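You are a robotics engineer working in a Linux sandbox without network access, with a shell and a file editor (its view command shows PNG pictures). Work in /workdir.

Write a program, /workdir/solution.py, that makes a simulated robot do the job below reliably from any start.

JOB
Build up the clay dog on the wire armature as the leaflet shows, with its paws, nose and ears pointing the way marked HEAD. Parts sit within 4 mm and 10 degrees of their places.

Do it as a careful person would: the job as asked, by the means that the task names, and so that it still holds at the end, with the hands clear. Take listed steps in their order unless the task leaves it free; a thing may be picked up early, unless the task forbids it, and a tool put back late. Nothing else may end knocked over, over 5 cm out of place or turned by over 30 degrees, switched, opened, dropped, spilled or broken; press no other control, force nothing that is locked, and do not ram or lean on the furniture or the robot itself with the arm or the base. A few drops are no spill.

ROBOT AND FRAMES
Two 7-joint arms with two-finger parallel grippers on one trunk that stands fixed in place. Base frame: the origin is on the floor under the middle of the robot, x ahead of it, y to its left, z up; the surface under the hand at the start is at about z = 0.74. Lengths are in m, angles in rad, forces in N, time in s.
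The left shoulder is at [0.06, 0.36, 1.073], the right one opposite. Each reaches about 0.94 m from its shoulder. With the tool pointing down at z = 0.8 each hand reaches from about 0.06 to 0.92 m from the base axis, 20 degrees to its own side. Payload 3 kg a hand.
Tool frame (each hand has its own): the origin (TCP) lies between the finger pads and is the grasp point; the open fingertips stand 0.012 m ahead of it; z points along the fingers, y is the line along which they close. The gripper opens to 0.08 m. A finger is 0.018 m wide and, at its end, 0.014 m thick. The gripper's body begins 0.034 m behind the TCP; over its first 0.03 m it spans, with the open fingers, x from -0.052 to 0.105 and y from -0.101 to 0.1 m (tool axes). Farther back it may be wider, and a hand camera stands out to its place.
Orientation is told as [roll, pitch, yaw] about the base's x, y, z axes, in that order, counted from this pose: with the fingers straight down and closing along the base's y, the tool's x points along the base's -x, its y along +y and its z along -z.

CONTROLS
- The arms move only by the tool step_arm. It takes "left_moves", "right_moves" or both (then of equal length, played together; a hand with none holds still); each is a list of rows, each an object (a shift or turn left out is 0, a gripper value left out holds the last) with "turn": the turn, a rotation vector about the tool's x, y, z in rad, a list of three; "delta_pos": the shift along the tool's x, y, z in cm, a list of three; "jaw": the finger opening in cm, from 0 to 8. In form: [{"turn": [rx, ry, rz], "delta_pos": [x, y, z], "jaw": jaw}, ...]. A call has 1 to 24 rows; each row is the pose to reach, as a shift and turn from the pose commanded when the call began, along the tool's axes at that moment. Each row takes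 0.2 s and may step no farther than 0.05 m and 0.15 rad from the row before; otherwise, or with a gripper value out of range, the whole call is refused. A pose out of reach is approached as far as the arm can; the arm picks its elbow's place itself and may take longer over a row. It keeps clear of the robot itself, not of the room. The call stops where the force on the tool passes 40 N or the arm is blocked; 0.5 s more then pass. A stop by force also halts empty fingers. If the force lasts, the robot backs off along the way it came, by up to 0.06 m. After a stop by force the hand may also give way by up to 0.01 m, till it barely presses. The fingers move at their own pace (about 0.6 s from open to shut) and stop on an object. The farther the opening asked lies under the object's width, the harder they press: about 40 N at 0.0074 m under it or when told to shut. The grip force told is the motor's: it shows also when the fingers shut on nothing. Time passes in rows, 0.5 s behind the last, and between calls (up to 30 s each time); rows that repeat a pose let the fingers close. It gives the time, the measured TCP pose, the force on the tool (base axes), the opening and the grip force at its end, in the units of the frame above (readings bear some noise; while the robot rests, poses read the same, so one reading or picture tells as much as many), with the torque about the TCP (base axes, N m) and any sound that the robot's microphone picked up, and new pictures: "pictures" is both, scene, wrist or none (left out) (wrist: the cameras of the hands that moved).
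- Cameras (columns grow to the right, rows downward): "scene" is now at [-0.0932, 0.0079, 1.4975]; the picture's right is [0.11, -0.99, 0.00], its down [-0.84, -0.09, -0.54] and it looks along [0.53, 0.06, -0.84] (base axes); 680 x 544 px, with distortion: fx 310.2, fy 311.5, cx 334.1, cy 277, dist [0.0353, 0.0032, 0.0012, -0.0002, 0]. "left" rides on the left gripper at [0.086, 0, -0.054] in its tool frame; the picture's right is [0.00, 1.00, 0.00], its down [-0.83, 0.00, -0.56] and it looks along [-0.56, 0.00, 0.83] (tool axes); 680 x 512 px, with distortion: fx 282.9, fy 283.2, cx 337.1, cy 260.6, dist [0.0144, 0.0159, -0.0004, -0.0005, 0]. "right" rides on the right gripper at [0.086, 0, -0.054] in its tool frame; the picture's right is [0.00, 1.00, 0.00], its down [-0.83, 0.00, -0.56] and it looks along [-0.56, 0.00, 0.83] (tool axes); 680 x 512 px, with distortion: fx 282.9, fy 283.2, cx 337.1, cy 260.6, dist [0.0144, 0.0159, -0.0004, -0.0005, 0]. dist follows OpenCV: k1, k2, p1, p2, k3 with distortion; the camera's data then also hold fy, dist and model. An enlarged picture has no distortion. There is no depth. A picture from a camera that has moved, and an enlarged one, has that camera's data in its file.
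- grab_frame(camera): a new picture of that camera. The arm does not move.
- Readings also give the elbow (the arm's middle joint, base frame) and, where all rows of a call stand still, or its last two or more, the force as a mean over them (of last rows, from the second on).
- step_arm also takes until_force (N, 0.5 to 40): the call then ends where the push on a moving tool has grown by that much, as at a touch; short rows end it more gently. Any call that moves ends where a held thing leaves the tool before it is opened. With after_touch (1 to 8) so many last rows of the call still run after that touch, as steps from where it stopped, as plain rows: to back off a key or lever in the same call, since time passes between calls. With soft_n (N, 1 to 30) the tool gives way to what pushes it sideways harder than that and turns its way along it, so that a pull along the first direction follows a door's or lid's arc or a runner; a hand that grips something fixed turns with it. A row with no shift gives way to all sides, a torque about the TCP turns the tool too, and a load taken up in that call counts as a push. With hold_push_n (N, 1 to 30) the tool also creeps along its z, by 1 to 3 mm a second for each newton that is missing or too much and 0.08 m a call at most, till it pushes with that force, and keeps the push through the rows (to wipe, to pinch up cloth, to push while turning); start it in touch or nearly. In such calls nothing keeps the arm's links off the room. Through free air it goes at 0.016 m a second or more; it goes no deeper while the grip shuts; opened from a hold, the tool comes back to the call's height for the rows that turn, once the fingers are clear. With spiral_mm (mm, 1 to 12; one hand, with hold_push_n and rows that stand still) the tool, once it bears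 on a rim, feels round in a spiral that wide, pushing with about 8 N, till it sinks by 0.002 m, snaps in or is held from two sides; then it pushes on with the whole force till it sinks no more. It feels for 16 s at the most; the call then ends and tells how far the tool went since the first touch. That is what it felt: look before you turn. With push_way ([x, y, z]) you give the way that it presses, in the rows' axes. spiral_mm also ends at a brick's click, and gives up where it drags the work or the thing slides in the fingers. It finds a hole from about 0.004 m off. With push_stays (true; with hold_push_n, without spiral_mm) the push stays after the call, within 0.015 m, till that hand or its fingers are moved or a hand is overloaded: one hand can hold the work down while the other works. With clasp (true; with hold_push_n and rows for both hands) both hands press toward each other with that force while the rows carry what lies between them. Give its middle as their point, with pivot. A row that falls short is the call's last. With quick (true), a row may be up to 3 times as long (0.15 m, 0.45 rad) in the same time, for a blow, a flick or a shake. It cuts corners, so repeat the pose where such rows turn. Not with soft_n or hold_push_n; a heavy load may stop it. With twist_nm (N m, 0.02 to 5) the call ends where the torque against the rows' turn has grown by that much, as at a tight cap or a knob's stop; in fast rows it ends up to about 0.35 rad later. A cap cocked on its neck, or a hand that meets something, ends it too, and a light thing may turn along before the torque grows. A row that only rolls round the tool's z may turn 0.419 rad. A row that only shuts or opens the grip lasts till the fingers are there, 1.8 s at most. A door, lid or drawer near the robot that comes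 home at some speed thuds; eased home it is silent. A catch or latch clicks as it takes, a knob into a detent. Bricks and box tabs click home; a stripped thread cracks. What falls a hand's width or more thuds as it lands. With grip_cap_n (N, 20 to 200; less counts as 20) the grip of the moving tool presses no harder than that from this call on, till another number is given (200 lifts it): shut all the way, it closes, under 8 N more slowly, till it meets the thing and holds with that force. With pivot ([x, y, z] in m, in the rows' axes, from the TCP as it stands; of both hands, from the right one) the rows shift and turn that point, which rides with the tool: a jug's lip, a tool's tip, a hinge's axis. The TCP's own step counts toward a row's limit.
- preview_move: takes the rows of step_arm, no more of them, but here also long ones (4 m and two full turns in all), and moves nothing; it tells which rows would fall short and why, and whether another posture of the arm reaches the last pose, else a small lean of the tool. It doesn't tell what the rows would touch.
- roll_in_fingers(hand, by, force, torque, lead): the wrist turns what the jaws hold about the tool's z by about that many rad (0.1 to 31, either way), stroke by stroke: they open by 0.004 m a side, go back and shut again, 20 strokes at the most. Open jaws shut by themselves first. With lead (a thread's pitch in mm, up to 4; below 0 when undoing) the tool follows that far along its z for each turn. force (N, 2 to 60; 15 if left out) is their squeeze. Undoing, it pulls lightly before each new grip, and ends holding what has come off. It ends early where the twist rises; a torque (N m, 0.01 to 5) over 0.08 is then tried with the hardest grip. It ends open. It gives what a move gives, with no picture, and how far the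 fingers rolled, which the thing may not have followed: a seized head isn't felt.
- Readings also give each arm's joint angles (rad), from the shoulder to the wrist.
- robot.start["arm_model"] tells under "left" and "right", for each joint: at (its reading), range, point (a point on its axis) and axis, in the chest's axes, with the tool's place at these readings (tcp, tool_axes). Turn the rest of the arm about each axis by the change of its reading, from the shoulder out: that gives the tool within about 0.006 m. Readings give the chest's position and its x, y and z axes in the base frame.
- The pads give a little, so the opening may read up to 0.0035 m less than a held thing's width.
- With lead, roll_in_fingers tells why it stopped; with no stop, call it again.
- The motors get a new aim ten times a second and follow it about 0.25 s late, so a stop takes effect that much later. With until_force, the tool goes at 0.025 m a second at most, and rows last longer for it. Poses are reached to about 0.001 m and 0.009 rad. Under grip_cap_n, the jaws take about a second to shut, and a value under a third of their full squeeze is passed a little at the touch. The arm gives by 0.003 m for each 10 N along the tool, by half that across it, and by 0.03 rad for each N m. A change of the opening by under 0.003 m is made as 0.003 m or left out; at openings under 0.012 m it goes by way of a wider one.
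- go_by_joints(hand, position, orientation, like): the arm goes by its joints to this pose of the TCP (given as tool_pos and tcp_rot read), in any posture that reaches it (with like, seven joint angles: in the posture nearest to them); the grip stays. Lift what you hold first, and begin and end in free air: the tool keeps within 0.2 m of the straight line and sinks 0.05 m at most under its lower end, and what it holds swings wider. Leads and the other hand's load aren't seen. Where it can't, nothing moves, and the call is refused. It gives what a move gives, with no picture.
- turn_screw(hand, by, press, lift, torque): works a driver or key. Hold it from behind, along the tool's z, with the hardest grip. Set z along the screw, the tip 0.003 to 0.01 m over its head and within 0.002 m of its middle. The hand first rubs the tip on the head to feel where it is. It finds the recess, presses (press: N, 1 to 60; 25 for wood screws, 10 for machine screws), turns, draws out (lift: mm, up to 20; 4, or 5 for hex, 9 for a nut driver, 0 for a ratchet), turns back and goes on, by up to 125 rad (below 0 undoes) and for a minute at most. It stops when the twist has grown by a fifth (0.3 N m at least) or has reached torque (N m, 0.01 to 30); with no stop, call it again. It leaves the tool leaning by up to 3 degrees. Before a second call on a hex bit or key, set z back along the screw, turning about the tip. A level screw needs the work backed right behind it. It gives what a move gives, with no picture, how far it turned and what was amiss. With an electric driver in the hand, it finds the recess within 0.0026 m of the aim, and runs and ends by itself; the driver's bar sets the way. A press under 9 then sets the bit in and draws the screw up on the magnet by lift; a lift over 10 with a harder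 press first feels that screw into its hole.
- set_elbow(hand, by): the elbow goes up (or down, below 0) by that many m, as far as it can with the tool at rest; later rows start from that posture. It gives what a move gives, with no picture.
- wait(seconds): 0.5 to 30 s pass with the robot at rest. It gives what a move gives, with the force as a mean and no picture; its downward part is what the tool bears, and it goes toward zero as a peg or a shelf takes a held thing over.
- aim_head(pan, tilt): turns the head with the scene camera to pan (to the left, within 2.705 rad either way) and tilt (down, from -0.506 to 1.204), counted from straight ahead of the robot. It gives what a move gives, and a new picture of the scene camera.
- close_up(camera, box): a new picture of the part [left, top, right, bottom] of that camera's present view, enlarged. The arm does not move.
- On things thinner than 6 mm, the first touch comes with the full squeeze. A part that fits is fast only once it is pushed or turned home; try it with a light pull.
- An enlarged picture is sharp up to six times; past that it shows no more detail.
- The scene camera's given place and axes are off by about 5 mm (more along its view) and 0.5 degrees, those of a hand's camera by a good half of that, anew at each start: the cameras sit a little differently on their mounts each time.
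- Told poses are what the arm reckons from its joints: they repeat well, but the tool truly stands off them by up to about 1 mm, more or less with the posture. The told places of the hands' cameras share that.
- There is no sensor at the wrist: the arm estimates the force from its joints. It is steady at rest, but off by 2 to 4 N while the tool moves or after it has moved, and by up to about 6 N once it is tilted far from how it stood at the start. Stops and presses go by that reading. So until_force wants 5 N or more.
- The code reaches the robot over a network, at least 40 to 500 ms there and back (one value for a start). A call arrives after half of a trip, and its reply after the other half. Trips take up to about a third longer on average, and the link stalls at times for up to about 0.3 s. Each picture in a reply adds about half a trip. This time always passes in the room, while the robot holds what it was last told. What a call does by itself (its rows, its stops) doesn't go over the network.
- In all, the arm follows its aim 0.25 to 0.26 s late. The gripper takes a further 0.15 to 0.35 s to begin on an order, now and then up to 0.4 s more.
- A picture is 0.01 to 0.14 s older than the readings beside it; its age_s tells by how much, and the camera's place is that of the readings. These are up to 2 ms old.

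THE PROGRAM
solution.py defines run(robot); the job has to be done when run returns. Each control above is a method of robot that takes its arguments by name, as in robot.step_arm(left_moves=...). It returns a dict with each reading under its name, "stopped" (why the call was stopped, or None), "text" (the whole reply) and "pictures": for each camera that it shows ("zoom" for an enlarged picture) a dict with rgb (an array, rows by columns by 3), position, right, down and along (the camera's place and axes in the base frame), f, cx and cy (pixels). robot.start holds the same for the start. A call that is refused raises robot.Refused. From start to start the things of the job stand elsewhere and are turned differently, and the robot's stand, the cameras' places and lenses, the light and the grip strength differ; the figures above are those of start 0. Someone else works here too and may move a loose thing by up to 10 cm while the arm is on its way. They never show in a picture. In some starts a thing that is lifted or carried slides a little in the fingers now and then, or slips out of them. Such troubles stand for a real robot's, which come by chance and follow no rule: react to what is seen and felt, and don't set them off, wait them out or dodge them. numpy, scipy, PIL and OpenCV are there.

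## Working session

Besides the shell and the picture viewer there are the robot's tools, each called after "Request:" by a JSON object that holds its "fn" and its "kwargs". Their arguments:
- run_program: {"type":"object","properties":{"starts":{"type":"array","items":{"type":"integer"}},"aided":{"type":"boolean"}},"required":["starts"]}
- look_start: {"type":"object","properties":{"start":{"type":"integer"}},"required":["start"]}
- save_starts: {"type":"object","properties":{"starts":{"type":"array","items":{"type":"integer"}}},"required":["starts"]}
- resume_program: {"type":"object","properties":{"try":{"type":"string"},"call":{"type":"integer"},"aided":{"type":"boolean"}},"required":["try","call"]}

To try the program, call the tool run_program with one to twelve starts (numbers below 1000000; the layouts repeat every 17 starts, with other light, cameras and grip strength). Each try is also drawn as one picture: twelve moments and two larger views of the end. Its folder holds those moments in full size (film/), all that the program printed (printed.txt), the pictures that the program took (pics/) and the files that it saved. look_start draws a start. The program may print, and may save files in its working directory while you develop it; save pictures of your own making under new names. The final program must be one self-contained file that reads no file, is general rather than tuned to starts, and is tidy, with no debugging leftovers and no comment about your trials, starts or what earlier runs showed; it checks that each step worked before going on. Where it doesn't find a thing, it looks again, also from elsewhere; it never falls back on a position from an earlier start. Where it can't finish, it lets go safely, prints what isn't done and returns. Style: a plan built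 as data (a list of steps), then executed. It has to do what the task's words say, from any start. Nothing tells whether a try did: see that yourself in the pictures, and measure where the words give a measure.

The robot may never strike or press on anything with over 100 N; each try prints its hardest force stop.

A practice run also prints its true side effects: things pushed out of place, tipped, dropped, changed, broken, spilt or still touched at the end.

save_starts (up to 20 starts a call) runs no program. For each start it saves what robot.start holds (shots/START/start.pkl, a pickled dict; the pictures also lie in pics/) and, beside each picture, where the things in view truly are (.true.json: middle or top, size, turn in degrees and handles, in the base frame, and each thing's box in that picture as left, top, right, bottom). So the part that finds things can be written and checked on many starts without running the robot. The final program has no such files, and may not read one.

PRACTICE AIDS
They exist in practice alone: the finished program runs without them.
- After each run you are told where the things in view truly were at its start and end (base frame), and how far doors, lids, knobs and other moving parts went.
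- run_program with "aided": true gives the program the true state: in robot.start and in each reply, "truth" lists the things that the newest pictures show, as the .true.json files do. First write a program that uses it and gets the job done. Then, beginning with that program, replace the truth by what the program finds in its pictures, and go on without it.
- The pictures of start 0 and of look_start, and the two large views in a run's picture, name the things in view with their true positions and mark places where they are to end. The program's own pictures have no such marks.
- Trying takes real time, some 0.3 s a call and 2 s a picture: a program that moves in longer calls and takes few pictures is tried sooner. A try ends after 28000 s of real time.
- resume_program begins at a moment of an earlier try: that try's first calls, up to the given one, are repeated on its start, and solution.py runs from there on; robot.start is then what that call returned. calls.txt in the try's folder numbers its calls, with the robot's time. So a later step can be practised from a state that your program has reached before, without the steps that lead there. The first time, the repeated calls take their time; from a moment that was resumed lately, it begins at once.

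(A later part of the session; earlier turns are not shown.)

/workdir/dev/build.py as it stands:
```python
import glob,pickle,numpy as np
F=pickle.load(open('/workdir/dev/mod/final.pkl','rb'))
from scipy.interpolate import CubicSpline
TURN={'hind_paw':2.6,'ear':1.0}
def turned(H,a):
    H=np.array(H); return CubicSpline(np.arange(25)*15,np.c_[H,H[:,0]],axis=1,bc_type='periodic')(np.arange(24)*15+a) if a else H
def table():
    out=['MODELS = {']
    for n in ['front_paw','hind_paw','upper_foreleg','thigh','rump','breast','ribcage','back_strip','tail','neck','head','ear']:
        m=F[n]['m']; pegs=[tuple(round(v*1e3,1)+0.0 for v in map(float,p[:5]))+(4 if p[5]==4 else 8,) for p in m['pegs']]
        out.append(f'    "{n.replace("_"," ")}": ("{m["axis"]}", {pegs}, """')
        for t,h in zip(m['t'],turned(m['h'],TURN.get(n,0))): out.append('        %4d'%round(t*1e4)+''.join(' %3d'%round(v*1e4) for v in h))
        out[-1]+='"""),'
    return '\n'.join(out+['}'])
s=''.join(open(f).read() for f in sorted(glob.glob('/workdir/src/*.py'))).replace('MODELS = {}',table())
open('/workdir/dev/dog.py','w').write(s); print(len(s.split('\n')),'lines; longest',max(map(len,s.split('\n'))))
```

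```bash
cd /workdir; cat src/f_scene.py src/k_plan.py
```

```text
# ------------------------------------------------------------------------------------------- scene

class Relief:
    """A map of heights in cells of 1 mm."""

    def __init__(self, heights):
        self.heights, self.wider = heights, {}

    @classmethod
    def level(cls, height):
        return cls(np.full(np.round(1000 * (AREA[1] - AREA[0])).astype(int), height, np.float32))

    def cells(self, points):
        index = (1000 * (points[..., :2] - AREA[0]) + 0.5).astype(np.int32)
        return index[..., 0].clip(0, len(self.heights) - 1), index[..., 1].clip(0, self.heights.shape[1] - 1)

    def at(self, points):
        return self.heights[self.cells(points)]

    def plus(self, *clouds):
        heights = self.heights.copy()
        for points in clouds:
            np.maximum.at(heights, self.cells(points), points[:, 2].astype(np.float32))
        return Relief(heights)

    def fill(self, corners, height):
        cv2.fillConvexPoly(self.heights, cv2.convexHull(np.stack(self.cells(corners)[::-1], 1)), height)
        self.wider.clear()

    def widened(self, margin):
        if margin not in self.wider:
            self.wider[margin] = Relief(cv2.dilate(self.heights, disc(1000 * margin)))
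        return self.wider[margin]

    def hides(self, target, eye):
        """Whether something stands between the eye and the surroundings of the target."""
        ray = target + np.outer(np.arange(0.045, 0.4, 0.004), unit(eye - target))
        return (self.at(ray) > ray[:, 2]).sum() > 2

    def touches(self, centres, radii):
        """For each set of balls, whether one of them reaches down into the relief."""
        spots = centres[:, :, None] + radii[:, None, None] * sphere(300)[140:]
        return (self.widened(0.006).at(spots) > spots[..., 2]).any((1, 2))


def armature_blocks(margin=0.0):
    """Points on the bottom and top of each wire and of each piece of the post."""
    blocks = [(foot, 0.0013, 0.0013, 0, WIRE_TOP) for foot in WIRES] + [(POST, *block) for block in POST_BLOCKS]
    return [foot + grid(np.linspace(-1, 1, 20) * (x + margin), np.linspace(-1, 1, 20) * (y + margin),
                        [bottom - margin, top + margin]).reshape(-1, 3) for foot, x, y, bottom, top in blocks]


def prism(corners, top):
    return np.array([[*corner, height] for corner in corners for height in np.linspace(TABLE, top, 9)])


def dog_skin(shapes, steps):
    """Points on the parts of these steps when they are in place, in the armature's frame."""
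    return np.vstack([shapes[step.part].skin + np.array(seat) / 1000 for step in steps for seat in step.seats])


class Scene:
    """What is known of the table: the fixed things, the loose parts and the parts already built in."""

    def __init__(self, pictures, armature, shapes):
        self.armature, self.shapes = armature, shapes
        self.loose, self.built, self.strays, self.screens = [], [], np.zeros((0, 3)), []
        self.ground = Relief.level(TABLE)
        cells = grid(*map(np.arange, *AREA, [0.003] * 2), [TABLE + 0.006])[:, :, 0]
        table, mat, clay = (share_of_views(pictures, cells, test) for test in (
            lambda picture: picture.ground == 1, lambda picture: picture.ground == 2, lambda picture: picture.clay > 2))

        def patches(mask, core=True):
            labels, count = ndimage.label(ndimage.binary_opening(mask, np.ones((5, 5))))
            return [cells[(labels == label) & core][:, :2].astype(np.float32) for label in range(1, count + 1)]
        self.edge = cv2.convexHull(max(patches(table + mat + clay > 0.7), key=len))
        for patch in patches(mat > 0.5):
            middle, size, angle = cv2.minAreaRect(patch)
            if min(size) > 0.06 and self.room(middle) > 0:
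                corners = cv2.boxPoints((middle, (size[0] + 0.005, size[1] + 0.005), angle))
                self.ground.fill(corners, MAT_TOP)
                self.screens += [prism(side, MAT_TOP) for side in zip(corners, np.roll(corners, 1, 0))]
        self.ground.fill(apply(armature, BOARD), BOARD_TOP)
        covered = (table + mat < 0.2) & (self.ground.widened(0.01).at(cells) < BOARD_TOP - 0.001)
        for patch in patches(covered, ndimage.binary_opening(covered & (clay < 0.5), np.ones((2, 2)))):
            patch = patch[[max(self.room(spot), self.room(spot - [0.2, 0])) > 0.012 for spot in patch]]
            if len(patch) > 150:
                self.add_tall(cv2.convexHull(patch[patch[:, 0] < patch[:, 0].min() + 0.22])[:, 0])

    def add_tall(self, corners):
        """Adds a tall thing with that footprint. The leaflet and the plaster cast are known by their width."""
        front = unit(min(np.roll(corners, -1, 0) - corners, key=lambda side: side[1]))
        axes = turn_z(np.arctan2(front[1], front[0]))
        along, depth = (corners @ axes[:2, :2]).T
        foot = along[depth < depth.min() + 0.02]
        if abs(np.ptp(foot) - PLINTH[0]) < 0.015:
            top = pose(axes, axes @ [foot.min() + np.ptp(foot) / 2, depth.min() + PLINTH[1] / 2, TABLE + PLINTH[2]])
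            cast = Relief.level(TABLE).plus(*[apply(top, dog_skin(self.shapes, PLAN) * [way, 1, 1]) for way in (1, -1)])
            self.ground.fill(corners, top[2, 3])
            self.ground = Relief(np.maximum(self.ground.heights, cast.widened(0.005).heights))
        else:
            lean = LEAFLET_LEAN * (abs(np.ptp(foot) - LEAFLET_WIDTH) < 0.07)
            for height in np.arange(0, TALLEST - TABLE - 0.025, 0.01):
                self.ground.fill(corners + lean * height * axes[:2, 1], TABLE + 0.03 + height)
        self.screens.append(prism(corners, TALLEST))

    def room(self, spot):
        """How far a spot lies within the table's edge."""
        return cv2.pointPolygonTest(self.edge, (float(spot[0]), float(spot[1])), True)

    def called(self, name):
        return [part for part in self.loose if part.shape.name == name]

    def relief(self, without=None):
        """The heights of everything, with one loose part left out."""
        skins = [part.skin for part in self.loose + self.built if part is not without]
        return self.ground.plus(self.strays, apply(self.armature, np.vstack(armature_blocks())), *skins)

    def free_spots(self, place, count=4):
        """Level spots within easy reach where the part from a place could be set down, the roomiest first."""
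        heights = place.relief.widened(0.003).heights[::5, ::5]
        cells = np.dstack([AREA[0] + 0.005 * grid(*map(np.arange, heights.shape)), heights])
        level = ndimage.distance_transform_edt(ndimage.morphological_gradient(heights, 3) < 0.001) * 0.005
        clear = ndimage.distance_transform_edt(heights < MAT_TOP + 0.012) * 0.005
        aside = (np.abs(cells[..., :2] - [0.46, 0]) - [0.1, 0.3]).clip(0).sum(2)
        merit = np.minimum(clear, 0.13) - 0.3 * aside - 0.02 * (heights > TABLE + 0.005)
        usable = (level > place.shape.radius + 0.01) & (heights < MAT_TOP + 0.001) & (aside < 0.25)
        spots = []
        for spot in cells[usable][np.argsort(-merit[usable])]:
            if self.room(spot) > 0.08 and all(np.linalg.norm(spot - other) > 0.12 for other in spots):
                spots.append(spot)
                if len(spots) == count:
                    break
        return spots

    def mark_blind(self, picture, target=None):
        """Marks in a picture what the fixed things and the dog may hide, of all or of a target."""
        blocks = [apply(self.armature, block) for block in armature_blocks(0.002)]
        for points in self.screens + blocks + [part.skin for part in self.built]:
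            if target is None or (points.mean(0) - target)[:2] @ unit((picture.eye - target)[:2]) > 0.008:
                picture.blind |= picture.silhouette(points)
        picture.blind &= picture.ground != 1

    def carve(self, pictures, low, high):
        """The small cubes off the board, between two corners, that look like clay in all the pictures."""
        cells = grid(*map(np.arange, low, high, [0.003] * 2), [0]).reshape(-1, 3)
        cells[:, 2] = self.ground.widened(0.003).at(cells)
        cells = cells[cells[:, 2] < BOARD_TOP - 0.001].astype(np.float32)
        found = []
        for height in np.arange(TABLE + 0.003, TABLE + 0.095, 0.003):
            cubes = cells[cells[:, 2] < height - 0.002] * [1, 1, 0] + height * UP
            free, clay = np.zeros((2, len(cubes)), int)
            for picture in pictures:
                pixels, depth = picture.project(cubes)
                shown = picture.shows(pixels)
                free += shown & (picture.nearest(picture.gap, pixels) * depth > 0.001 * picture.focal)
                clay += shown & (picture.nearest(picture.clay, pixels) > 2)
                cubes, free, clay = cubes[free < 2], free[free < 2], clay[free < 2]
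            found.append(cubes[clay >= 3 + 5 * free])
        return np.vstack(found)

    def unexplained(self, pictures, cubes):
        """The cubes that look like clay where neither a known part nor the board or the table's rim shows."""
        cubes = cubes[[self.room(cube) > 0.008 for cube in cubes]]
        board, votes = prism(apply(self.armature, BOARD)[:, :2], BOARD_TOP), np.zeros(len(cubes))
        for picture in pictures:
            known = (picture.blind | picture.silhouette(board)).astype(np.uint8)
            for part in self.loose:
                part.shape.draw(known, picture.project(apply(part.frame, part.shape.vertices))[0])
            pixels, depth = picture.project(cubes)
            apart = picture.nearest(cv2.distanceTransform(1 - known, cv2.DIST_L2, 3), pixels) * depth / picture.focal
            votes += picture.shows(pixels) & (picture.nearest(picture.clay, pixels) > 2) & (apart > 0.002)
        return cubes[votes >= 2]

    def survey(self, pictures, low, high, target=None):
        """Finds anew the loose parts between two corners, and the pins and whatever else is there."""
        def within(points):
            return ((points[..., :2] > low) & (points[..., :2] < high)).all(-1)
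        for picture in pictures:
            self.mark_blind(picture, target)
        cubes = self.carve(pictures, low - 0.03, high + 0.03)
        self.loose = [part for part in self.loose if not within(part.centre)]
        for part in self.loose:
            cubes = apart_from(part, cubes)
        pending, rest = lumps(cubes), np.zeros((0, 3))
        while pending:
            lump = pending.pop()
            part = recognise(lump, pictures, self.shapes.values(), self.ground) if within(lump).any() else None
            if part is None or len(apart_from(part, lump)) > 0.95 * len(lump):
                rest = np.vstack([rest, lump[within(lump)]])
            else:
                self.loose.append(part)
                pending += lumps(apart_from(part, lump))
        self.strays = np.vstack([self.strays[~within(self.strays)], self.unexplained(pictures, rest) + 0.001 * UP])


# ------------------------------------------------------------------------------------ choosing grips

Move = namedtuple("Move", "cost grip width opening start goal hand joints", defaults=[None, None])


def hand_skin(boxes, spacing):
    """Rows of: a point on the hand, the normal there, and the way that it moves as the fingers open."""
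    rows = []
    for low, high, finger in boxes:
        lines = [np.linspace(start, end, int((end - start) / spacing) + 2) for start, end in zip(low, high)]
        for axis in range(3):
            for side, level in ((-1, low[axis]), (1, high[axis])):
                face = grid(*lines[:axis], [level], *lines[axis + 1:]).reshape(-1, 3)
                rows.append(np.c_[face, np.tile([*side * np.eye(3)[axis], 0, finger / 2, 0], (len(face), 1))])
    return np.vstack(rows)


FINGER_SKIN, BODY_SKIN = hand_skin(HAND[:4], 0.004), hand_skin(HAND[4:], 0.009)
TWIST = 0.15
ROUGH_SKIN = np.vstack([FINGER_SKIN[::5], BODY_SKIN[::11]])
TOOL_AXES = np.concatenate([
    (turn_z(np.radians(np.arange(0, 360, step)))[:, None] @ turn([np.radians(roll), 0, 0])
     @ turn(np.outer(np.radians(np.arange(0, 360, 15)), [0, 1, 0])) @ POINTING_DOWN).reshape(-1, 3, 3)
    for roll, step in [(0, 7.5)] + [(side * roll, 15) for roll in range(15, 90, 15) for side in (-1, 1)]])


@lru_cache(maxsize=4000)
def contacts(shape, index):
    """The best grips on a part with these tool axes: tool poses in its frame, widths and costs.

    A grip is good if the part gets no narrower between the pads when it slides or twists."""
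    axes = TOOL_AXES[index]
    (x, y, z), normals = ((shape.skin - shape.centre) @ axes).T, shape.normals @ axes
    across, along = np.arange(x.min() - 0.006, x.max() + 0.006, 0.003), z.min() + np.arange(-0.012, 0.035, 0.003)
    pad_middles, means, overhang, cover = grid(across, along + 0.002), [], [], 0
    for side in (1, -1):
        on = side * normals[:, 1] > -0.1
        in_line, ahead = np.abs(x[on] - across[:, None]) < 0.009, z[on, None] - along
        weights = in_line * np.exp(side * y[on] / 0.0005)
        twisted = np.exp(side * TWIST * circle(6) @ [x, z] / 0.0005)
        values = np.vstack([np.ones(len(x)), side * y, x, z, x ** 2 + z ** 2, *normals.T[::2], twisted])[:, on]
        on_pad = (np.abs(ahead - 0.002) < 0.01).astype(float)
        sums = np.stack([weights @ (value[:, None] * on_pad) for value in values], 2)
        cover = cover + in_line * np.abs(normals[on, 1]) @ on_pad / 250
        means.append(sums[..., 1:] / (sums[..., :1] + 1e-90))
        overhang.append(0.0005 * np.log((weights @ (ahead < -0.008) + 1e-90) / (sums[..., 0] + 1e-90)))
    means = np.array(means)
    depth, spot = means[..., 0], means[..., 1:3]
    width = (depth.sum(0) + 0.001).clip(0.001)
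    slope = np.linalg.norm(means[..., 4:6], axis=-1).max(0)
    twist = (TWIST / 2 - 0.0005 * np.log(means[..., 6:] + 1e-90).sum(0).min(-1) / width / TWIST).clip(0, 1)
    near, far = ((width - cv2.erode(width, disc(cells))) / (0.006 * cells) for cells in (1, 2))
    wedge = np.maximum(near, np.linalg.norm(means[..., 4:6].mean(0), axis=-1))
    patch = np.sqrt(np.abs(means[..., 3] - (spot ** 2).sum(-1))).mean(0)
    off_pad = np.abs(spot.mean(0) - pad_middles).max(-1) / 0.0095
    lever = np.linalg.norm(spot.mean(0), axis=-1)
    cost = 10 * slope ** 2 + (twist / 0.125) ** 3 + np.minimum((wedge / 0.16) ** 3, 22 * wedge) + 12 * far ** 2
    cost += 2 * np.exp(-patch / 0.004) + 1.5 * off_pad ** 4 + 2.5 * (1 - np.minimum(cover, 1)) ** 2
    cost += 1.2e6 * shape.volume * lever + 150 * (width - 0.058).clip(0)
    usable = (slope < 0.5) & (twist < 0.3) & (off_pad < 0.9) & (width > 0.008) & (width < 0.072)
    usable &= np.max(overhang, 0) < 0.002
    points = np.dstack([pad_middles[..., 0], (depth[0] - depth[1]) / 2, pad_middles[..., 1] - 0.002])[usable]
    return points @ axes.T + shape.centre, width[usable], cost[usable]


def alike(first, second):
    """Whether two grips put the fingers and the hand in much the same place."""
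    return all(np.linalg.norm(apply(first, skin[:, :3]) - apply(second, skin[:, :3]), axis=1).max() < most
               for skin, most in ((FINGER_SKIN, 0.0045), (BODY_SKIN, 0.015)))


class Place:
    """A pose of a part among other things, to which the hand comes straight down.

    Where the hand cannot come low enough, the part may be let go up to "drop" above that pose. At a seat,
    the wire or peg enters when the part is still "entry" above it. Tool poses like the shunned ones,
    with which an attempt has failed, are avoided."""

    MARGINS = {0.0045: 0, 0.003: 0.7, 0.0015: 2.2}

    def __init__(self, shape, frame, relief, shunned=(), drop=0.0, entry=0.0):
        self.shape, self.frame, self.relief, self.drop, self.entry = shape, frame, relief, drop, entry
        self.shunned = [tool[:3, :3] for tool in shunned
                        if np.linalg.norm(tool[:3, 3] - apply(frame, shape.centre)) < shape.radius + 0.02]

    @cached_property
    def own(self):
        return Relief.level(0).plus(apply(self.frame, self.shape.skin))

    def awkwardness(self, axes):
        """The cost of the hand's lean here, for tool axes in the part's frame."""
        axes = self.frame[:3, :3] @ axes
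        _, roll, upright = axes[:, 2].T
        cost = 2.5 * (1 + upright) + 12 * roll ** 2
        for other in self.shunned:
            cost += 4 * ((axes * other).sum((1, 2)) > 2.85)
        return np.where((upright < -0.47) & (np.abs(roll) < 0.43), cost, np.inf)

    def covered(self):
        """Whether something lies on the part."""
        skin = apply(self.frame, self.shape.skin)
        return (self.relief.at(skin) > np.maximum(skin[:, 2] + 0.004, MAT_TOP + 0.01)).mean() > 0.05

    def lift(self, relief, skin, axes, points, openings):
        """How much higher the hand would have to be for its skin to clear the relief by 2 mm."""
        rotation = self.frame[:3, :3] @ axes
        skin = skin[skin[:, 3:6] @ rotation[2] < -0.01]
        spots = apply(self.frame, points)[:, None] + skin[:, :3] @ rotation.T
        spots += openings[:, None, None] * (skin[:, 6:] @ rotation.T)
        return ((relief.at(spots) - spots[..., 2]).max(1) + 0.002).clip(0)

    def judge(self, axes, points, widths, drop):
        """For grips with the same tool axes: their cost here, the opening needed and the drop."""
        result = np.tile([np.inf, 0, 0], (len(points), 1))
        needed = np.maximum(self.lift(self.relief.widened(0.0015), FINGER_SKIN, axes, points, widths),
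                            self.lift(self.relief.widened(0.006), BODY_SKIN, axes, points, widths))
        live = (needed <= drop) & (self.lift(self.own.widened(0.003), BODY_SKIN, axes, points, widths) == 0)
        for margin, penalty in self.MARGINS.items():
            for extra in (0.003, 0.011):
                chosen = np.flatnonzero(live & (result[:, 0] > penalty + 250 * needed))
                openings = np.minimum(widths[chosen] + 2 * margin + extra, FULL_OPEN)
                fingers = (FINGER_SKIN, axes, points[chosen], openings)
                drops = np.maximum(needed[chosen], self.lift(self.relief.widened(margin), *fingers))
                costs = penalty + 250 * drops
                better = (drops <= drop) & (costs < result[chosen, 0])
                better &= self.lift(self.own.widened(margin), *fingers) == 0
                result[chosen[better]] = np.c_[costs, openings, drops][better]
        return result.T

    def postures(self, arm, grips):
        """For each grip the posture at travel height from which the arm comes down, and the cost."""
        tools = self.frame @ grips
        clear, top = np.swapaxes(way_up(arm, tools), 0, 1)
        joints, strain = arm.best(tools)
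        visited = []
        for goals, ease in ((clear, 0.1), (top, 0.1), (clear, 0.02), (tools, 0.02)):
            visited.append(joints)
            joints, there = arm.solve(goals, joints, 24, ease)
            smooth = (np.abs(joints - visited[-1]).max(1) < 1.5) & ~arm.cramped(joints)
            strain = np.where(smooth, np.maximum(strain, there), np.inf)
        strain[self.relief.touches(*arm.balls(joints))] = np.inf
        return visited[2], np.where(strain < 4.5, 0.5 * strain, np.inf)


class Anywhere(Place):
    """A way of lying on a bare table, at a spot that is still to be chosen."""

    BARE = Relief.level(TABLE)

    def __init__(self, shape, rotation, drop):
        super().__init__(shape, shape.resting(rotation, np.r_[AREA.mean(0), TABLE]), self.BARE, drop=drop)

    def postures(self, arm, grips):
        return np.zeros((len(grips), 7)), np.zeros(len(grips))


def find_move(arms, start, goal, limit):
    """The cheapest move of a part from one place to the other; None if none costs less than the limit."""
    leans = start.awkwardness(TOOL_AXES) + goal.awkwardness(TOOL_AXES)
    best = None
    for batch in np.array_split(np.argsort(leans), len(leans) // 120):
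        moves = []
        for index in batch[leans[batch] + 2 < limit]:
            axes, (points, widths, costs) = TOOL_AXES[index], contacts(start.shape, index)
            costs = costs + leans[index]
            least = costs.copy()
            for place, drop in ((goal, goal.drop), (start, 0)):
                drops = place.lift(place.relief.widened(0.0015), ROUGH_SKIN, axes, points, widths)
                least += np.where(drops <= drop, 250 * drops, np.inf)
            kept = np.argsort(least)[:min(20, (least + 1 < limit).sum())]
            if len(kept):
                points, widths = points[kept], widths[kept]
                here, openings, _ = start.judge(axes, points, widths, 0)
                costs = costs[kept] + here + goal.judge(axes, points, widths, goal.drop)[0]
                pick = costs.argmin()
                if costs[pick] + 0.5 < limit:
                    moves.append(Move(costs[pick], pose(axes, points[pick]), widths[pick], openings[pick], start, goal))
        for hand, arm in arms.items() if moves else ():
            grips = np.array([move.grip for move in moves])
            joints, costs = start.postures(arm, grips)
            costs += goal.postures(arm, grips)[1] + [move.cost for move in moves]
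            pick = costs.argmin()
            if costs[pick] < limit:
                limit, best = costs[pick], moves[pick]._replace(cost=costs[pick], hand=hand, joints=joints[pick])
    return best


def cheapest_move(arms, starts, goals, limit):
    best = None
    for start, goal in product(starts, goals):
        best = find_move(arms, start, goal, best.cost if best else limit) or best
    return best


def best_spot(arms, first, onward, goals, spots, limit):
    """Where and which way round to set a part down, for a move like the first one and one to a goal."""
    start, rest, shape = first.start, first.goal.frame[:3, :3], first.start.shape
    best, least = None, np.inf
    for index, spot in enumerate(sorted(spots, key=lambda spot: SIDE[first.hand] * spot[1] < -0.2)):
        for angle in heading(start.frame @ pose(rest.T)) + (np.array([0, 2, 1, 3]) + index / 2) * np.pi / 2:
            stage = Place(shape, shape.resting(turn_z(angle) @ rest, spot), start.relief, drop=first.goal.drop)
            move = find_move(arms, start, stage, min(limit, first.cost + least))
            excess = move.cost - first.cost if move else np.inf
            if move and goals:
                second = cheapest_move(arms, [stage], goals, min(limit, onward.cost + least - excess))
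                excess += second.cost - onward.cost if second else np.inf
            if excess < least:
                best, least = move, excess
            if least < 1.5 + 0.5 * index:
                return best
    return best


def find_staging(arms, start, goals, spots, limit, depth=1, rests=None):
    """A move that sets a part down on a free spot, such that one of the goals can be reached after it
    is set down at most "depth" times. Without goals any way of lying will do."""
    shape = start.shape
    trials = {Anywhere(shape, rest, min(0.02 * firmness, 0.012)): max(1 / firmness - 4, 0)
              for rest, firmness in rests or shape.rests}
    firsts = {trial: find_move(arms, start, trial, limit - wobble) for trial, wobble in trials.items()}
    for remaining in range(depth, 0, -1):
        onward = {trial: cheapest_move(arms, [trial], goals, limit) for trial, wobble in trials.items()
                  if firsts[trial] or remaining > 1 and not wobble}
        ways = {trial: firsts[trial].cost + trials[trial] + (move.cost if move else 0)
                for trial, move in onward.items() if firsts[trial] and (move or not goals)}
        for trial in sorted(ways, key=ways.get)[:3]:
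            move = best_spot(arms, firsts[trial], onward[trial], goals, spots, limit)
            if move:
                return move
        goals = [trial for trial, move in onward.items() if move]
        trials = {trial: wobble for trial, wobble in trials.items() if trial not in goals}
        if not goals:
            break
    return None


def find_tipping(arms, start, spots, limit):
    """A move that lays a part on a side next to the one on which it lies, to settle as it will."""
    sides = righting(circle(12) @ start.frame[:2, :3])
    return find_staging(arms, start, [], spots, limit, rests=[(side, 0.25) for side in sides])
```

```bash
cd /workdir; cat src/m_robot.py
```

```text
# ------------------------------------------------------------------------------------------ motion

class Trouble(Exception):
    """An attempt has failed in a way that another attempt may mend."""


class Unfinished(Exception):
    """The job cannot be carried on."""


class Body:
    """Moves the arms and takes pictures."""

    def __init__(self, robot):
        self.robot, self.reading = robot, robot.start
        self.arms = {hand: Arm(robot.start, hand) for hand in SIDE}
        self.cameras = {hand: Camera(robot.start["pictures"][hand]) for hand in SIDE}
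        self.parked = set()

    def tool(self, hand):
        rotation = Rotation.from_euler("xyz", self.reading[hand + "_tcp_rot"]).as_matrix()
        return pose(rotation @ POINTING_DOWN, self.reading[hand + "_tool_pos"])

    def opening(self, hand):
        return self.reading[hand + "_grip_width"]

    def holds(self, hand):
        return self.opening(hand) > 0.004 and self.reading[hand + "_grip_force"] > 5

    def joints(self, hand):
        return np.array(self.reading[hand + "_joint angles"])

    def wait(self, seconds=0.5):
        self.reading = self.robot.wait(seconds=seconds)

    def slide(self, hand, *goals, step=0.04, jaw=None, **options):
        """Moves in straight lines through the goals. Gives the reason for a stop, or None."""
        self.parked.discard(hand)
        corners = (self.tool(hand),) + goals
        way = np.concatenate([between(start, goal, step) for start, goal in zip(corners, goals)])
        for first in range(0, len(way), 22):
            rows = [{"turn": turn_vector(row[:3, :3]).tolist(), "delta_pos": (100 * row[:3, 3]).tolist()}
                    for row in inverse(self.tool(hand)) @ way[first:first + 22]]
            if jaw is not None:
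                rows[0]["jaw"] = 100 * float(min(jaw, FULL_OPEN))
            self.reading = self.robot.step_arm(**{hand + "_moves": rows}, **options)
            if self.reading["stopped"]:
                return self.reading["stopped"]
        return None

    def reach(self, hand, *goals, **options):
        """Slides through the goals, and makes sure that the last one is reached."""
        for way in (goals, goals[-1:]):
            stopped = self.slide(hand, *way, **options)
            miss = inverse(goals[-1]) @ self.tool(hand)
            if stopped:
                break
            if np.linalg.norm(miss[:3, 3]) < 0.002 and np.linalg.norm(turn_vector(miss[:3, :3])) < 0.02:
                return
        raise Trouble(f"the {hand} hand did not get there: {stopped or 'out of reach'}")

    def come_down(self, hand, joints, tool, height, **options):
        """Goes by way of a posture at travel height to that height over a pose."""
        self.travel(hand, joints)
        clear, goal = way_up(self.arms[hand], tool[None])[0, 0], raised(tool, height)
        self.reach(hand, *([clear] if clear[2, 3] > goal[2, 3] else []), goal, **options)

    def set_jaw(self, hand, opening):
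        row = {"jaw": 100 * float(min(opening, FULL_OPEN))}
        self.reading = self.robot.step_arm(**{hand + "_moves": [row]}, grip_cap_n=GRIP_FORCE)
        self.wait()

    def rise(self, hand):
        """Goes straight up until the hand is clear of all that stands on the table."""
        tool = self.tool(hand)
        if tool[2, 3] < TRAVEL - 0.03:
            return self.slide(hand, *way_up(self.arms[hand], tool[None])[0])
        return None

    def swing(self, hand, joints):
        """Goes by the joints to a posture at travel height, if need be by way of easier ones."""
        self.parked.discard(hand)
        arm = self.arms[hand]
        home = arm.best(pose(facing(0), [[0.5, 0.3 * SIDE[hand], TRAVEL + 0.05]]))[0][0]
        stops = [np.r_[home[:6], end[6]] for end in (self.joints(hand), joints)]
        for route in ([joints], [home, joints], stops + [(stops[1] + joints) / 2, joints]):
            try:
                for stop in route:
                    goal = arm.forward(stop[None])[0][0]
                    angles = Rotation.from_matrix(goal[:3, :3] @ POINTING_DOWN).as_euler("xyz")
                    self.reading = self.robot.go_by_joints(hand=hand, position=goal[:3, 3].tolist(),
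                                                           orientation=angles.tolist(), like=stop.tolist())
                    if self.reading["stopped"]:
                        raise Trouble(f"the {hand} arm was stopped on its way: {self.reading['stopped']}")
                return
            except self.robot.Refused:
                continue
        raise Trouble(f"the {hand} arm found no way")

    def park(self, hand):
        if hand not in self.parked:
            self.rise(hand)
            self.swing(hand, self.arms[hand].parked)
            self.parked.add(hand)

    def travel(self, hand, joints):
        """Takes one arm to a posture at travel height, with the other out of the way."""
        self.rise(hand)
        self.park(OTHER[hand])
        self.swing(hand, joints)

    def picture(self, hand, target, radius, fingers=False):
        """An enlarged picture of a ball around the target; the fingers are left out unless asked for."""
        camera, tool = self.cameras[hand], self.tool(hand)
        box = camera.box(apply(inverse(tool), target), radius, fingers)
        shot = self.robot.close_up(camera=hand, box=box)["pictures"]["zoom"]
        return Picture(shot, camera, (tool, self.opening(hand)) if fingers else None)

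    def viewpoints(self, target, count, relief, elevations=(42, 55, 75)):
        """Hands and postures at travel height that see the target from directions far apart."""
        options = []
        for hand, arm in self.arms.items():
            tools, ways = [], []
            for elevation in np.radians(elevations):
                for azimuth in np.radians(np.arange(0, 360, 30)):
                    axes = facing(azimuth, max(np.radians(52) - elevation, 0))
                    offset = axes @ CAMERA_AT
                    way = np.array([np.cos(azimuth), np.sin(azimuth), -np.tan(elevation)])
                    eye = target + way * (TRAVEL + offset[2] - target[2]) / way[2]
                    within = 0.2 < (eye - offset)[0] < 0.78 and abs(eye[1]) < 0.66
                    if within and not (relief and relief.hides(target, eye)):
                        tools.append(pose(axes, eye - offset))
                        ways.append(unit(way))
            if tools:
                joints, strain = arm.best(np.array(tools))
                strain[arm.cramped(joints)] = np.inf
                options += [(hand, *option) for option in zip(joints, strain, ways) if option[1] < 4]
        chosen = []
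        while options and len(chosen) < count:
            def merit(option):
                hand, _, strain, way = option
                apart = min([np.linalg.norm(way - other[3]) for other in chosen], default=1)
                new_hand = bool(chosen) and all(hand != other[0] for other in chosen)
                return apart + 0.5 * way[2] - 0.06 * strain - 0.12 * new_hand
            chosen.append(options.pop(int(np.argmax([merit(option) for option in options]))))
        return [(hand, joints) for hand, joints, _, _ in chosen]

    def look(self, targets, radius, count, relief=None, **options):
        """Pictures of each target from several sides, taken along a short round."""
        views = [(*view, target) for target in targets
                 for view in self.viewpoints(target, count, relief, **options)]
        pictures = []
        while views:
            effort = [np.abs(joints - self.joints(hand)).max() + 9 * (hand in self.parked)
                      for hand, joints, _ in views]
            hand, joints, target = views.pop(int(np.argmin(effort)))
            try:
                self.travel(hand, joints)
            except Trouble:
                continue
            self.wait()
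            pictures.append(self.picture(hand, target, radius))
        return pictures


def way_up(arm, tools):
    """For each tool pose the corners of its way to travel height: straight up, then over to the top."""
    clear = raised(tools, np.maximum(1.1 - tools[:, 2, 3], 0.02))
    return np.stack([clear, arm.above(tools)], 1)
```

```bash
cd /workdir; cat src/p_build.py
```

```text
# -------------------------------------------------------------------------------------------- work

class Builder:
    """Carries out the steps of the plan."""

    ATTEMPTS = 12
    SEARCH = np.c_[np.vstack([[0, 0], 0.002 * circle(6)]), np.zeros(7)]

    def __init__(self, robot):
        self.body = Body(robot)
        self.shapes = {name: Shape(name) for name in MODELS}
        self.scene = None
        self.offsets = {hand: np.zeros(3) for hand in SIDE}
        self.shunned = []

    # Looking.

    def overview(self, **options):
        rows = [[np.array([x, y, MAT_TOP]) for y in (-0.4, -0.14, 0.14, 0.4)] for x in (0.34, 0.64, 0.88)]
        return self.body.look(rows[0] + rows[1], 0.24, 4, **options) + self.body.look(rows[2], 0.24, 1, **options)

    def map_table(self):
        for elevations in ((42, 55, 75), (48, 65, 85)):
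            pictures = self.overview(elevations=elevations)
            for camera in self.body.cameras.values():
                camera.learn_colour([picture for picture in pictures if picture.camera is camera] or pictures)
            armature = find_armature(pictures)
            if armature is not None:
                break
        else:
            raise Unfinished("the armature was not found")
        self.scene = Scene(pictures, armature, self.shapes)
        near = {hand: self.near_views(hand) for hand in SIDE}
        self.scene.armature = fit_armature(pictures + sum(near.values(), []), armature, (0.004, 0.002, 0.002))[0]
        for hand, views in near.items():
            self.offsets[hand] = sum(picture.shift for picture in views) / (len(views) + 1) * np.array([1, 1, 0])
        self.scene.survey(pictures, AREA[0] + 0.03, AREA[1] - 0.03)

    def near_views(self, hand):
        """Pictures of the armature from close by, which also show by how much this arm errs there."""
        body, relief = self.body, self.scene.relief()
        place = Place(None, raised(self.scene.armature, 0.06), relief)
        axes = facing(np.arange(6) * np.pi / 3 + np.pi / 6)
        views = pose(axes, axes @ (-0.24 * CAMERA_AXES[:, 2] - CAMERA_AT))
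        pictures = []
        for view, joints, cost in zip(views, *place.postures(body.arms[hand], views)):
            blocked = place.lift(relief.widened(0.015), BODY_SKIN, view[:3, :3], view[None, :3, 3], np.zeros(1))
            if cost < 2 and not blocked:
                with suppress(Trouble):
                    body.come_down(hand, joints, place.frame @ view, 0)
                    body.wait()
                    pictures.append(body.picture(hand, place.frame[:3, 3], 0.11))
        return pictures

    def look_around(self, spot, reach, views=5):
        pictures = self.body.look([spot], reach + 0.025, views, self.scene.relief())
        self.scene.survey(pictures, spot[:2] - reach, spot[:2] + reach, spot if reach < 0.1 else None)
        return pictures

    def find(self, name):
        """The loose parts of that name, seen from close by. If one is not where it was, the search widens."""
        known = partial(self.scene.called, name)
        expected = sum(len(step.seats) for step in PLAN if step.part == name)
        expected -= sum(part.shape.name == name for part in self.scene.built)
        for search in range(4):
            spots, found = [part.centre for part in known()], []
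            for spot in spots:
                pictures = self.look_around(spot, 0.06)
                for part in known():
                    if np.abs(part.centre - spot)[:2].max() < 0.06:
                        views = best_views(pictures, part.skin)
                        found.append(best_fit(part.shape, views, spun(part.shape, part.frame)))
                        self.scene.loose[self.scene.loose.index(part)] = found[-1]
            found = [part for part in known() if part in found]
            if len(found) >= expected or found and search >= 2:
                return found
            if search == 0 and spots:
                for spot in spots:
                    self.look_around(spot, 0.15, 6)
            if search < 3 and (search or len(known()) < expected):
                pictures = self.overview(elevations=np.array([42, 55, 75]) + 4 * search)
                self.scene.survey(pictures, AREA[0] + 0.03, AREA[1] - 0.03)
                for lump in lumps(self.scene.strays)[-3:]:
                    if len(lump) > 30 and len(known()) < expected:
                        self.look_around(lump.mean(0), 0.06, 6)
        raise Unfinished(f"the {name} was not found")

    def measure(self, hand, shape, grip):
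        """Shows the held part to the other hand's camera from three sides. Gives the true grip."""
        body, other = self.body, OTHER[hand]
        spot = SHOW_AT * [1, SIDE[hand], 1]
        shown = body.arms[hand].best(pose(facing(0), [spot]))[0][0]
        axes = facing(SIDE[hand] * np.pi / 2, np.radians(60))
        stand = pose(axes, [spot - 0.02 * UP - axes @ (0.235 * CAMERA_AXES[:, 2] + CAMERA_AT)])
        postures = [np.r_[shown[:6], roll] for roll in (-2.9, -0.8, 1.3)]
        postures = postures if body.joints(hand)[6] < -0.8 else postures[::-1]
        body.travel(hand, postures[0])
        body.swing(other, body.arms[other].best(stand)[0][0])
        pictures, held = [], inverse(grip)
        for posture in postures:
            if pictures:
                body.swing(hand, posture)
            body.wait()
            tool = body.tool(hand)
            pictures.append(body.picture(other, apply(tool @ held, shape.centre), shape.radius + 0.015))
            pictures[-1].holder, pictures[-1].screen = tool, (tool, body.opening(hand))
        fits = [fit_part(shape, pictures, frame) for frame in spun(shape, held)]
        if max(fit.match for fit in fits) < 0.7:
            pivots = pose(turn(np.outer([0, -0.3, 0.3, -0.7, 0.7], [0, 1, 0]))) @ held
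            fits += [fit_part(shape, pictures, frame, reaches=(0.012, 0.012, 0.008, 0.005, 0.003, 0.002, 0.001))
                     for frame in pivots]
        part = max(fits, key=lambda fit: fit.match - 0.06 * np.linalg.norm(turn_vector((grip @ fit.frame)[:3, :3])))
        note("measure", shape.name, hand, six(held, part.frame), round(part.match, 2))
        if part.match < 0.35:
            raise Trouble(f"the {shape.name} is not seen in the fingers")
        return inverse(part.frame)

    def inspect(self, step, frame):
        """Where a part is that has been let go at this pose on the armature; None if it is not there."""
        scene, shape = self.scene, self.shapes[step.part]
        centre = apply(frame, shape.centre)
        pictures = self.body.look([centre], shape.radius + 0.02, 6, scene.relief(), elevations=(24, 33, 42, 55, 75))
        for picture in pictures:
            scene.mark_blind(picture, centre)
        turned = frame @ pose(turn_z(np.radians([0, -15, 15, -35, 35])))
        part = best_fit(shape, pictures, turned, reaches=(0.003, 0.002, 0.0015, 0.001, 0.001),
                        spread=(0.005, 0.005, 0.2, 0.0015, 0.0015, 0.0015), on_clay=True)
        note("inspect", shape.name, six(frame, part.frame), round(part.match, 2))
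        return part if part.match > 0.3 and np.mean([is_there(part, picture) for picture in pictures]) > 0.4 else None

    # Choosing.

    def seats(self, step):
        """The seats of a step that are still empty. Those on another part's pegs follow that part."""
        base = self.scene.armature
        if step.on:
            carrier = next(part for part in self.scene.built if part.shape.name == step.on)
            meant = np.array(next(other for other in PLAN if other.part == step.on).seats[0]) / 1000
            base = carrier.frame @ pose(position=-meant)
        angle = np.clip(heading(inverse(self.scene.armature) @ base), -0.05, 0.05)
        return [pose(turn_z(angle) @ self.scene.armature[:3, :3], spot) for spot in apply(base, np.array(step.seats) / 1000)
                if not any(part.shape.name == step.part and np.linalg.norm(part.frame[:3, 3] - spot) < 0.01
                           for part in self.scene.built)]

    def choose(self, step, parts, leeways):
        """The next move: to a seat if a good grip allows it, else to the table to make room for one.

        Of a pair, one that does not stand upright goes first, while both seats are still free."""
        scene, arms, shape = self.scene, self.body.arms, self.shapes[step.part]
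        starts = [Place(shape, part.frame, scene.relief(part), self.shunned) for part in parts]
        starts = [start for start in starts if not start.covered()]
        lying = [start for start in starts if start.frame[2, 2] < 0.7]
        for start in starts:
            move = start.frame[2, 2] < -0.7 and find_tipping(arms, start, scene.free_spots(start), 9)
            if move:
                return move
        relief, entry = scene.relief(), step.peg_top / 1000 - step.seats[0][2] / 1000
        for group, (limit, drop, depth) in product(filter(None, [lying, starts]), leeways):
            goals, turned = ([Place(shape, seat @ pose(turn_z(angle)), relief, self.shunned, min(drop, entry / 3), entry)
                              for angle in np.radians(angles) for seat in self.seats(step)]
                             for angles in ([0], [40, -40, 80, -80, 120, -120, 160, -160] * step.spins))
            move = cheapest_move(arms, group, goals, limit)
            for start in group:
                move = move or find_staging(arms, start, goals, scene.free_spots(start), limit, depth)
            for goal in turned:
                move = move or cheapest_move(arms, group, [goal], limit)
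            if move:
                return move
        for start in lying:
            move = find_tipping(arms, start, scene.free_spots(start), 14)
            if move:
                return move
        distances = [min(cKDTree(part.skin).query(other.skin[::10])[0].min() for part in parts)
                     for other in scene.loose]
        for distance, other in sorted(zip(distances, scene.loose), key=lambda pair: pair[0]):
            move = distance < 0.07 and other not in parts and self.aside(other)
            if move:
                return move
        raise Trouble(f"no grip was found on the {shape.name}")

    def aside(self, part):
        """A move that takes a loose part to a free spot, if there is one."""
        start = Place(part.shape, part.frame, self.scene.relief(part), self.shunned)
        return not start.covered() and find_staging(self.body.arms, start, [], self.scene.free_spots(start), 16)

    def hemmed_in(self, step):
        """The loose parts of a step that will be hard to take once the dog stands in the way."""
        scene, arms, shape = self.scene, self.body.arms, self.shapes[step.part]
        dog = scene.ground.plus(apply(scene.armature, dog_skin(self.shapes, PLAN[:PLAN.index(step) + 1])))
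        parts = []
        for part in scene.called(step.part):
            away = Anywhere(shape, part.frame[:3, :3], 0.005)
            now = find_move(arms, Place(shape, part.frame, scene.ground), away, 14)
            if now and not find_move(arms, Place(shape, part.frame, dog), away, now.cost + 5):
                parts.append(part)
        return parts

    # Handling.

    def aim(self, hand, tool):
        return pose(position=-self.offsets[hand]) @ tool

    @contextmanager
    def trying(self, tool):
        """Remembers a tool pose as one to avoid if trouble arises with it."""
        try:
            yield tool
        except Trouble:
            self.shunned.append(tool)
            raise

    def grasp(self, move):
        body, hand, shape = self.body, move.hand, move.start.shape
        part = Part(shape, move.start.frame)
        with self.trying(self.aim(hand, part.frame @ move.grip)) as tool:
            body.come_down(hand, move.joints, tool, 0.1, jaw=move.opening)
            picture = body.picture(hand, part.centre, shape.radius + 0.02, fingers=True)
            self.scene.mark_blind(picture)
            if not is_there(part, picture):
                raise Trouble(f"the {shape.name} is no longer where it was")
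            body.reach(hand, raised(tool, 0.015), until_force=8)
            body.reach(hand, tool, step=0.004, until_force=8)
            body.set_jaw(hand, 0)
            note("grasp", round(1e3 * move.width, 1), round(1e3 * body.opening(hand), 1), six(tool, body.tool(hand)))
            if not -0.005 < body.opening(hand) - move.width < 0.004:
                body.set_jaw(hand, move.opening)
                raise Trouble(f"the fingers missed the {shape.name}")

    def lower(self, move, grip):
        """Lowers the held part to its goal, feeling for the wire or peg if there is one."""
        body, hand, goal, entry = self.body, move.hand, move.goal, move.goal.entry
        for judged, width in ((grip, body.opening(hand) + 0.001), (move.grip, move.width)):
            cost, opening, drop = goal.judge(judged[:3, :3], judged[None, :3, 3], np.array([width]), goal.drop + 0.003)[:, 0]
            joints, strain = goal.postures(body.arms[hand], judged[None])
            if cost + strain[0] < np.inf and alike(judged, grip):
                break
        else:
            self.shunned.append(move.start.frame @ move.grip)
            raise Trouble(f"the {goal.shape.name} sits badly in the fingers")
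        with self.trying(self.aim(hand, goal.frame @ grip)) as tool:
            body.come_down(hand, joints[0], tool, entry + 0.02)
            for shift in self.SEARCH:
                line = pose(position=shift) @ tool
                body.reach(hand, raised(line, entry + 0.004), step=0.01)
                note(" hover", six(raised(line, entry + 0.004), body.tool(hand)))
                stopped = body.slide(hand, raised(line, max(entry - 0.009, drop - 0.001)), step=0.002, until_force=7)
                height = body.tool(hand)[2, 3] - tool[2, 3]
                note(" peck", round(1e3 * (entry - height), 1), stopped and stopped[:40], body.reading[hand + "_wrist_force"])
                if not body.holds(hand):
                    raise Trouble(f"the {goal.shape.name} slipped")
                if not entry or height < entry - 0.004:
                    break
                body.reach(hand, raised(body.tool(hand), 0.004), step=0.01)
            else:
                return False
            if entry - 0.009 > drop - 0.001:
                stopped = body.slide(hand, raised(line, drop - 0.001), step=0.005, until_force=10)
                note(" down", round(1e3 * drop), six(raised(line, drop - 0.001), body.tool(hand)), stopped and stopped[:40], body.reading[hand + "_wrist_force"])
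        self.let_go(hand, opening)
        return True

    def let_go(self, hand, opening):
        self.body.set_jaw(hand, opening)
        self.body.slide(hand, raised(self.body.tool(hand), 0.03), step=0.01)
        self.body.rise(hand)

    def put_back(self, move):
        """Sets a part that is still in the fingers down where it was taken."""
        body, hand = self.body, move.hand
        if body.holds(hand):
            tool = self.aim(hand, move.start.frame @ move.grip)
            with suppress(Trouble):
                body.come_down(hand, move.joints, tool, 0.06)
                body.slide(hand, tool, step=0.004, until_force=6)
        self.let_go(hand, move.opening + 0.004)

    def carry(self, move):
        """Takes a part that is in the fingers to its goal; if that fails, back to where it was."""
        body, hand, shape = self.body, move.hand, move.start.shape
        try:
            body.slide(hand, raised(body.tool(hand), 0.03), step=0.015) or body.rise(hand)
            grip = move.grip
            for _ in range(3):
                if not body.holds(hand):
                    raise Trouble(f"the {shape.name} slipped")
                grip = self.measure(hand, shape, grip)
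                if self.lower(move, grip):
                    return
            raise Trouble(f"the {shape.name} does not go on")
        except Trouble:
            self.put_back(move)
            raise

    def straighten(self, step, part):
        """Turns a part on its wire or peg until it points the right way. Gives where it is then."""
        scene = self.scene
        for _ in range(7):
            error = heading(inverse(scene.armature) @ part.frame)
            if abs(error) < np.radians(4):
                break
            start, goal = (Place(part.shape, part.frame @ pose(turn_z(angle)), scene.relief(), self.shunned)
                           for angle in (0, np.clip(-error, -1, 1)))
            move = find_move(self.body.arms, start, goal, 20)
            if move is None:
                break
            with suppress(Trouble):
                self.grasp(move)
                self.body.slide(move.hand, self.aim(move.hand, goal.frame @ move.grip), until_force=10)
            self.let_go(move.hand, move.opening)
            part = self.inspect(step, goal.frame) or part
        return part

    def perform(self, step, move):
        """Makes a move, and notes where the part is afterwards."""
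        scene, shape, frame = self.scene, move.goal.shape, move.goal.frame
        note("move", shape.name, "seat" if move.goal.entry else "stage", move)
        self.grasp(move)
        try:
            self.carry(move)
        except Trouble:
            if not (move.goal.entry and self.inspect(step, frame)):
                raise
        scene.loose = [part for part in scene.loose if part.frame is not move.start.frame]
        if not move.goal.entry:
            scene.loose.append(Part(shape, frame))
            return
        part = self.inspect(step, frame)
        if part is None:
            raise Trouble(f"the {shape.name} is not seen on its seat")
        scene.built.append(self.straighten(step, part))

    def prepare(self, step):
        """Moves the parts of a step out of any nook that the growing dog would close."""
        for _ in range(3):
            if not self.hemmed_in(step):
                return
            self.find(step.part)
            for move in filter(None, map(self.aside, self.hemmed_in(step))):
                with suppress(Trouble):
                    self.perform(step, move)

    def build(self, step):
        """Fills the seats of a step. The more often a part is merely set down, the more leeway is given."""
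        detours = 0
        for _ in range(self.ATTEMPTS * len(step.seats)):
            try:
                note("ATTEMPT", self, step)
                move = self.choose(step, self.find(step.part), LEEWAYS[min(detours // 3, 2):])
                self.perform(step, move)
                detours = 0 if move.goal.entry else detours + 1
            except Trouble as trouble:
                print(f"Trying again, as {trouble}.")
            if not self.seats(step):
                return
        raise Unfinished(f"the {step.part} could not be put on")

    def withdraw(self):
        for hand in SIDE:
            with suppress(Trouble):
                self.body.rise(hand)
        for hand in SIDE:
            with suppress(Trouble):
                self.body.park(hand)


def run(robot):
    builder, steps = Builder(robot), list(PLAN)
    try:
        builder.withdraw()
        builder.map_table()
        for step in steps:
            builder.prepare(step)
        while steps:
            builder.build(steps[0])
            steps.pop(0)
        print("The dog is built.")
    except Unfinished as reason:
        print(f"Stopped, as {reason}. Not done: {', '.join(step.part for step in steps)}.")
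    builder.withdraw()
```

```bash
cd /workdir/dev && python3 build.py && cp -r ../src ../src_018 && df -h /workdir | tail -1 && du -sh ../runs && ls ../runs | tail -12
```

```text
1891 lines; longest 161
/dev/vda        252G  9.5G   72G  12% /
6.1G	../runs
016_start147
016_start148
017_start155
017_start156
017_start159
017_start160
017_start162
017_start163
017_start166
017_start167
017_start168
017_start169
```

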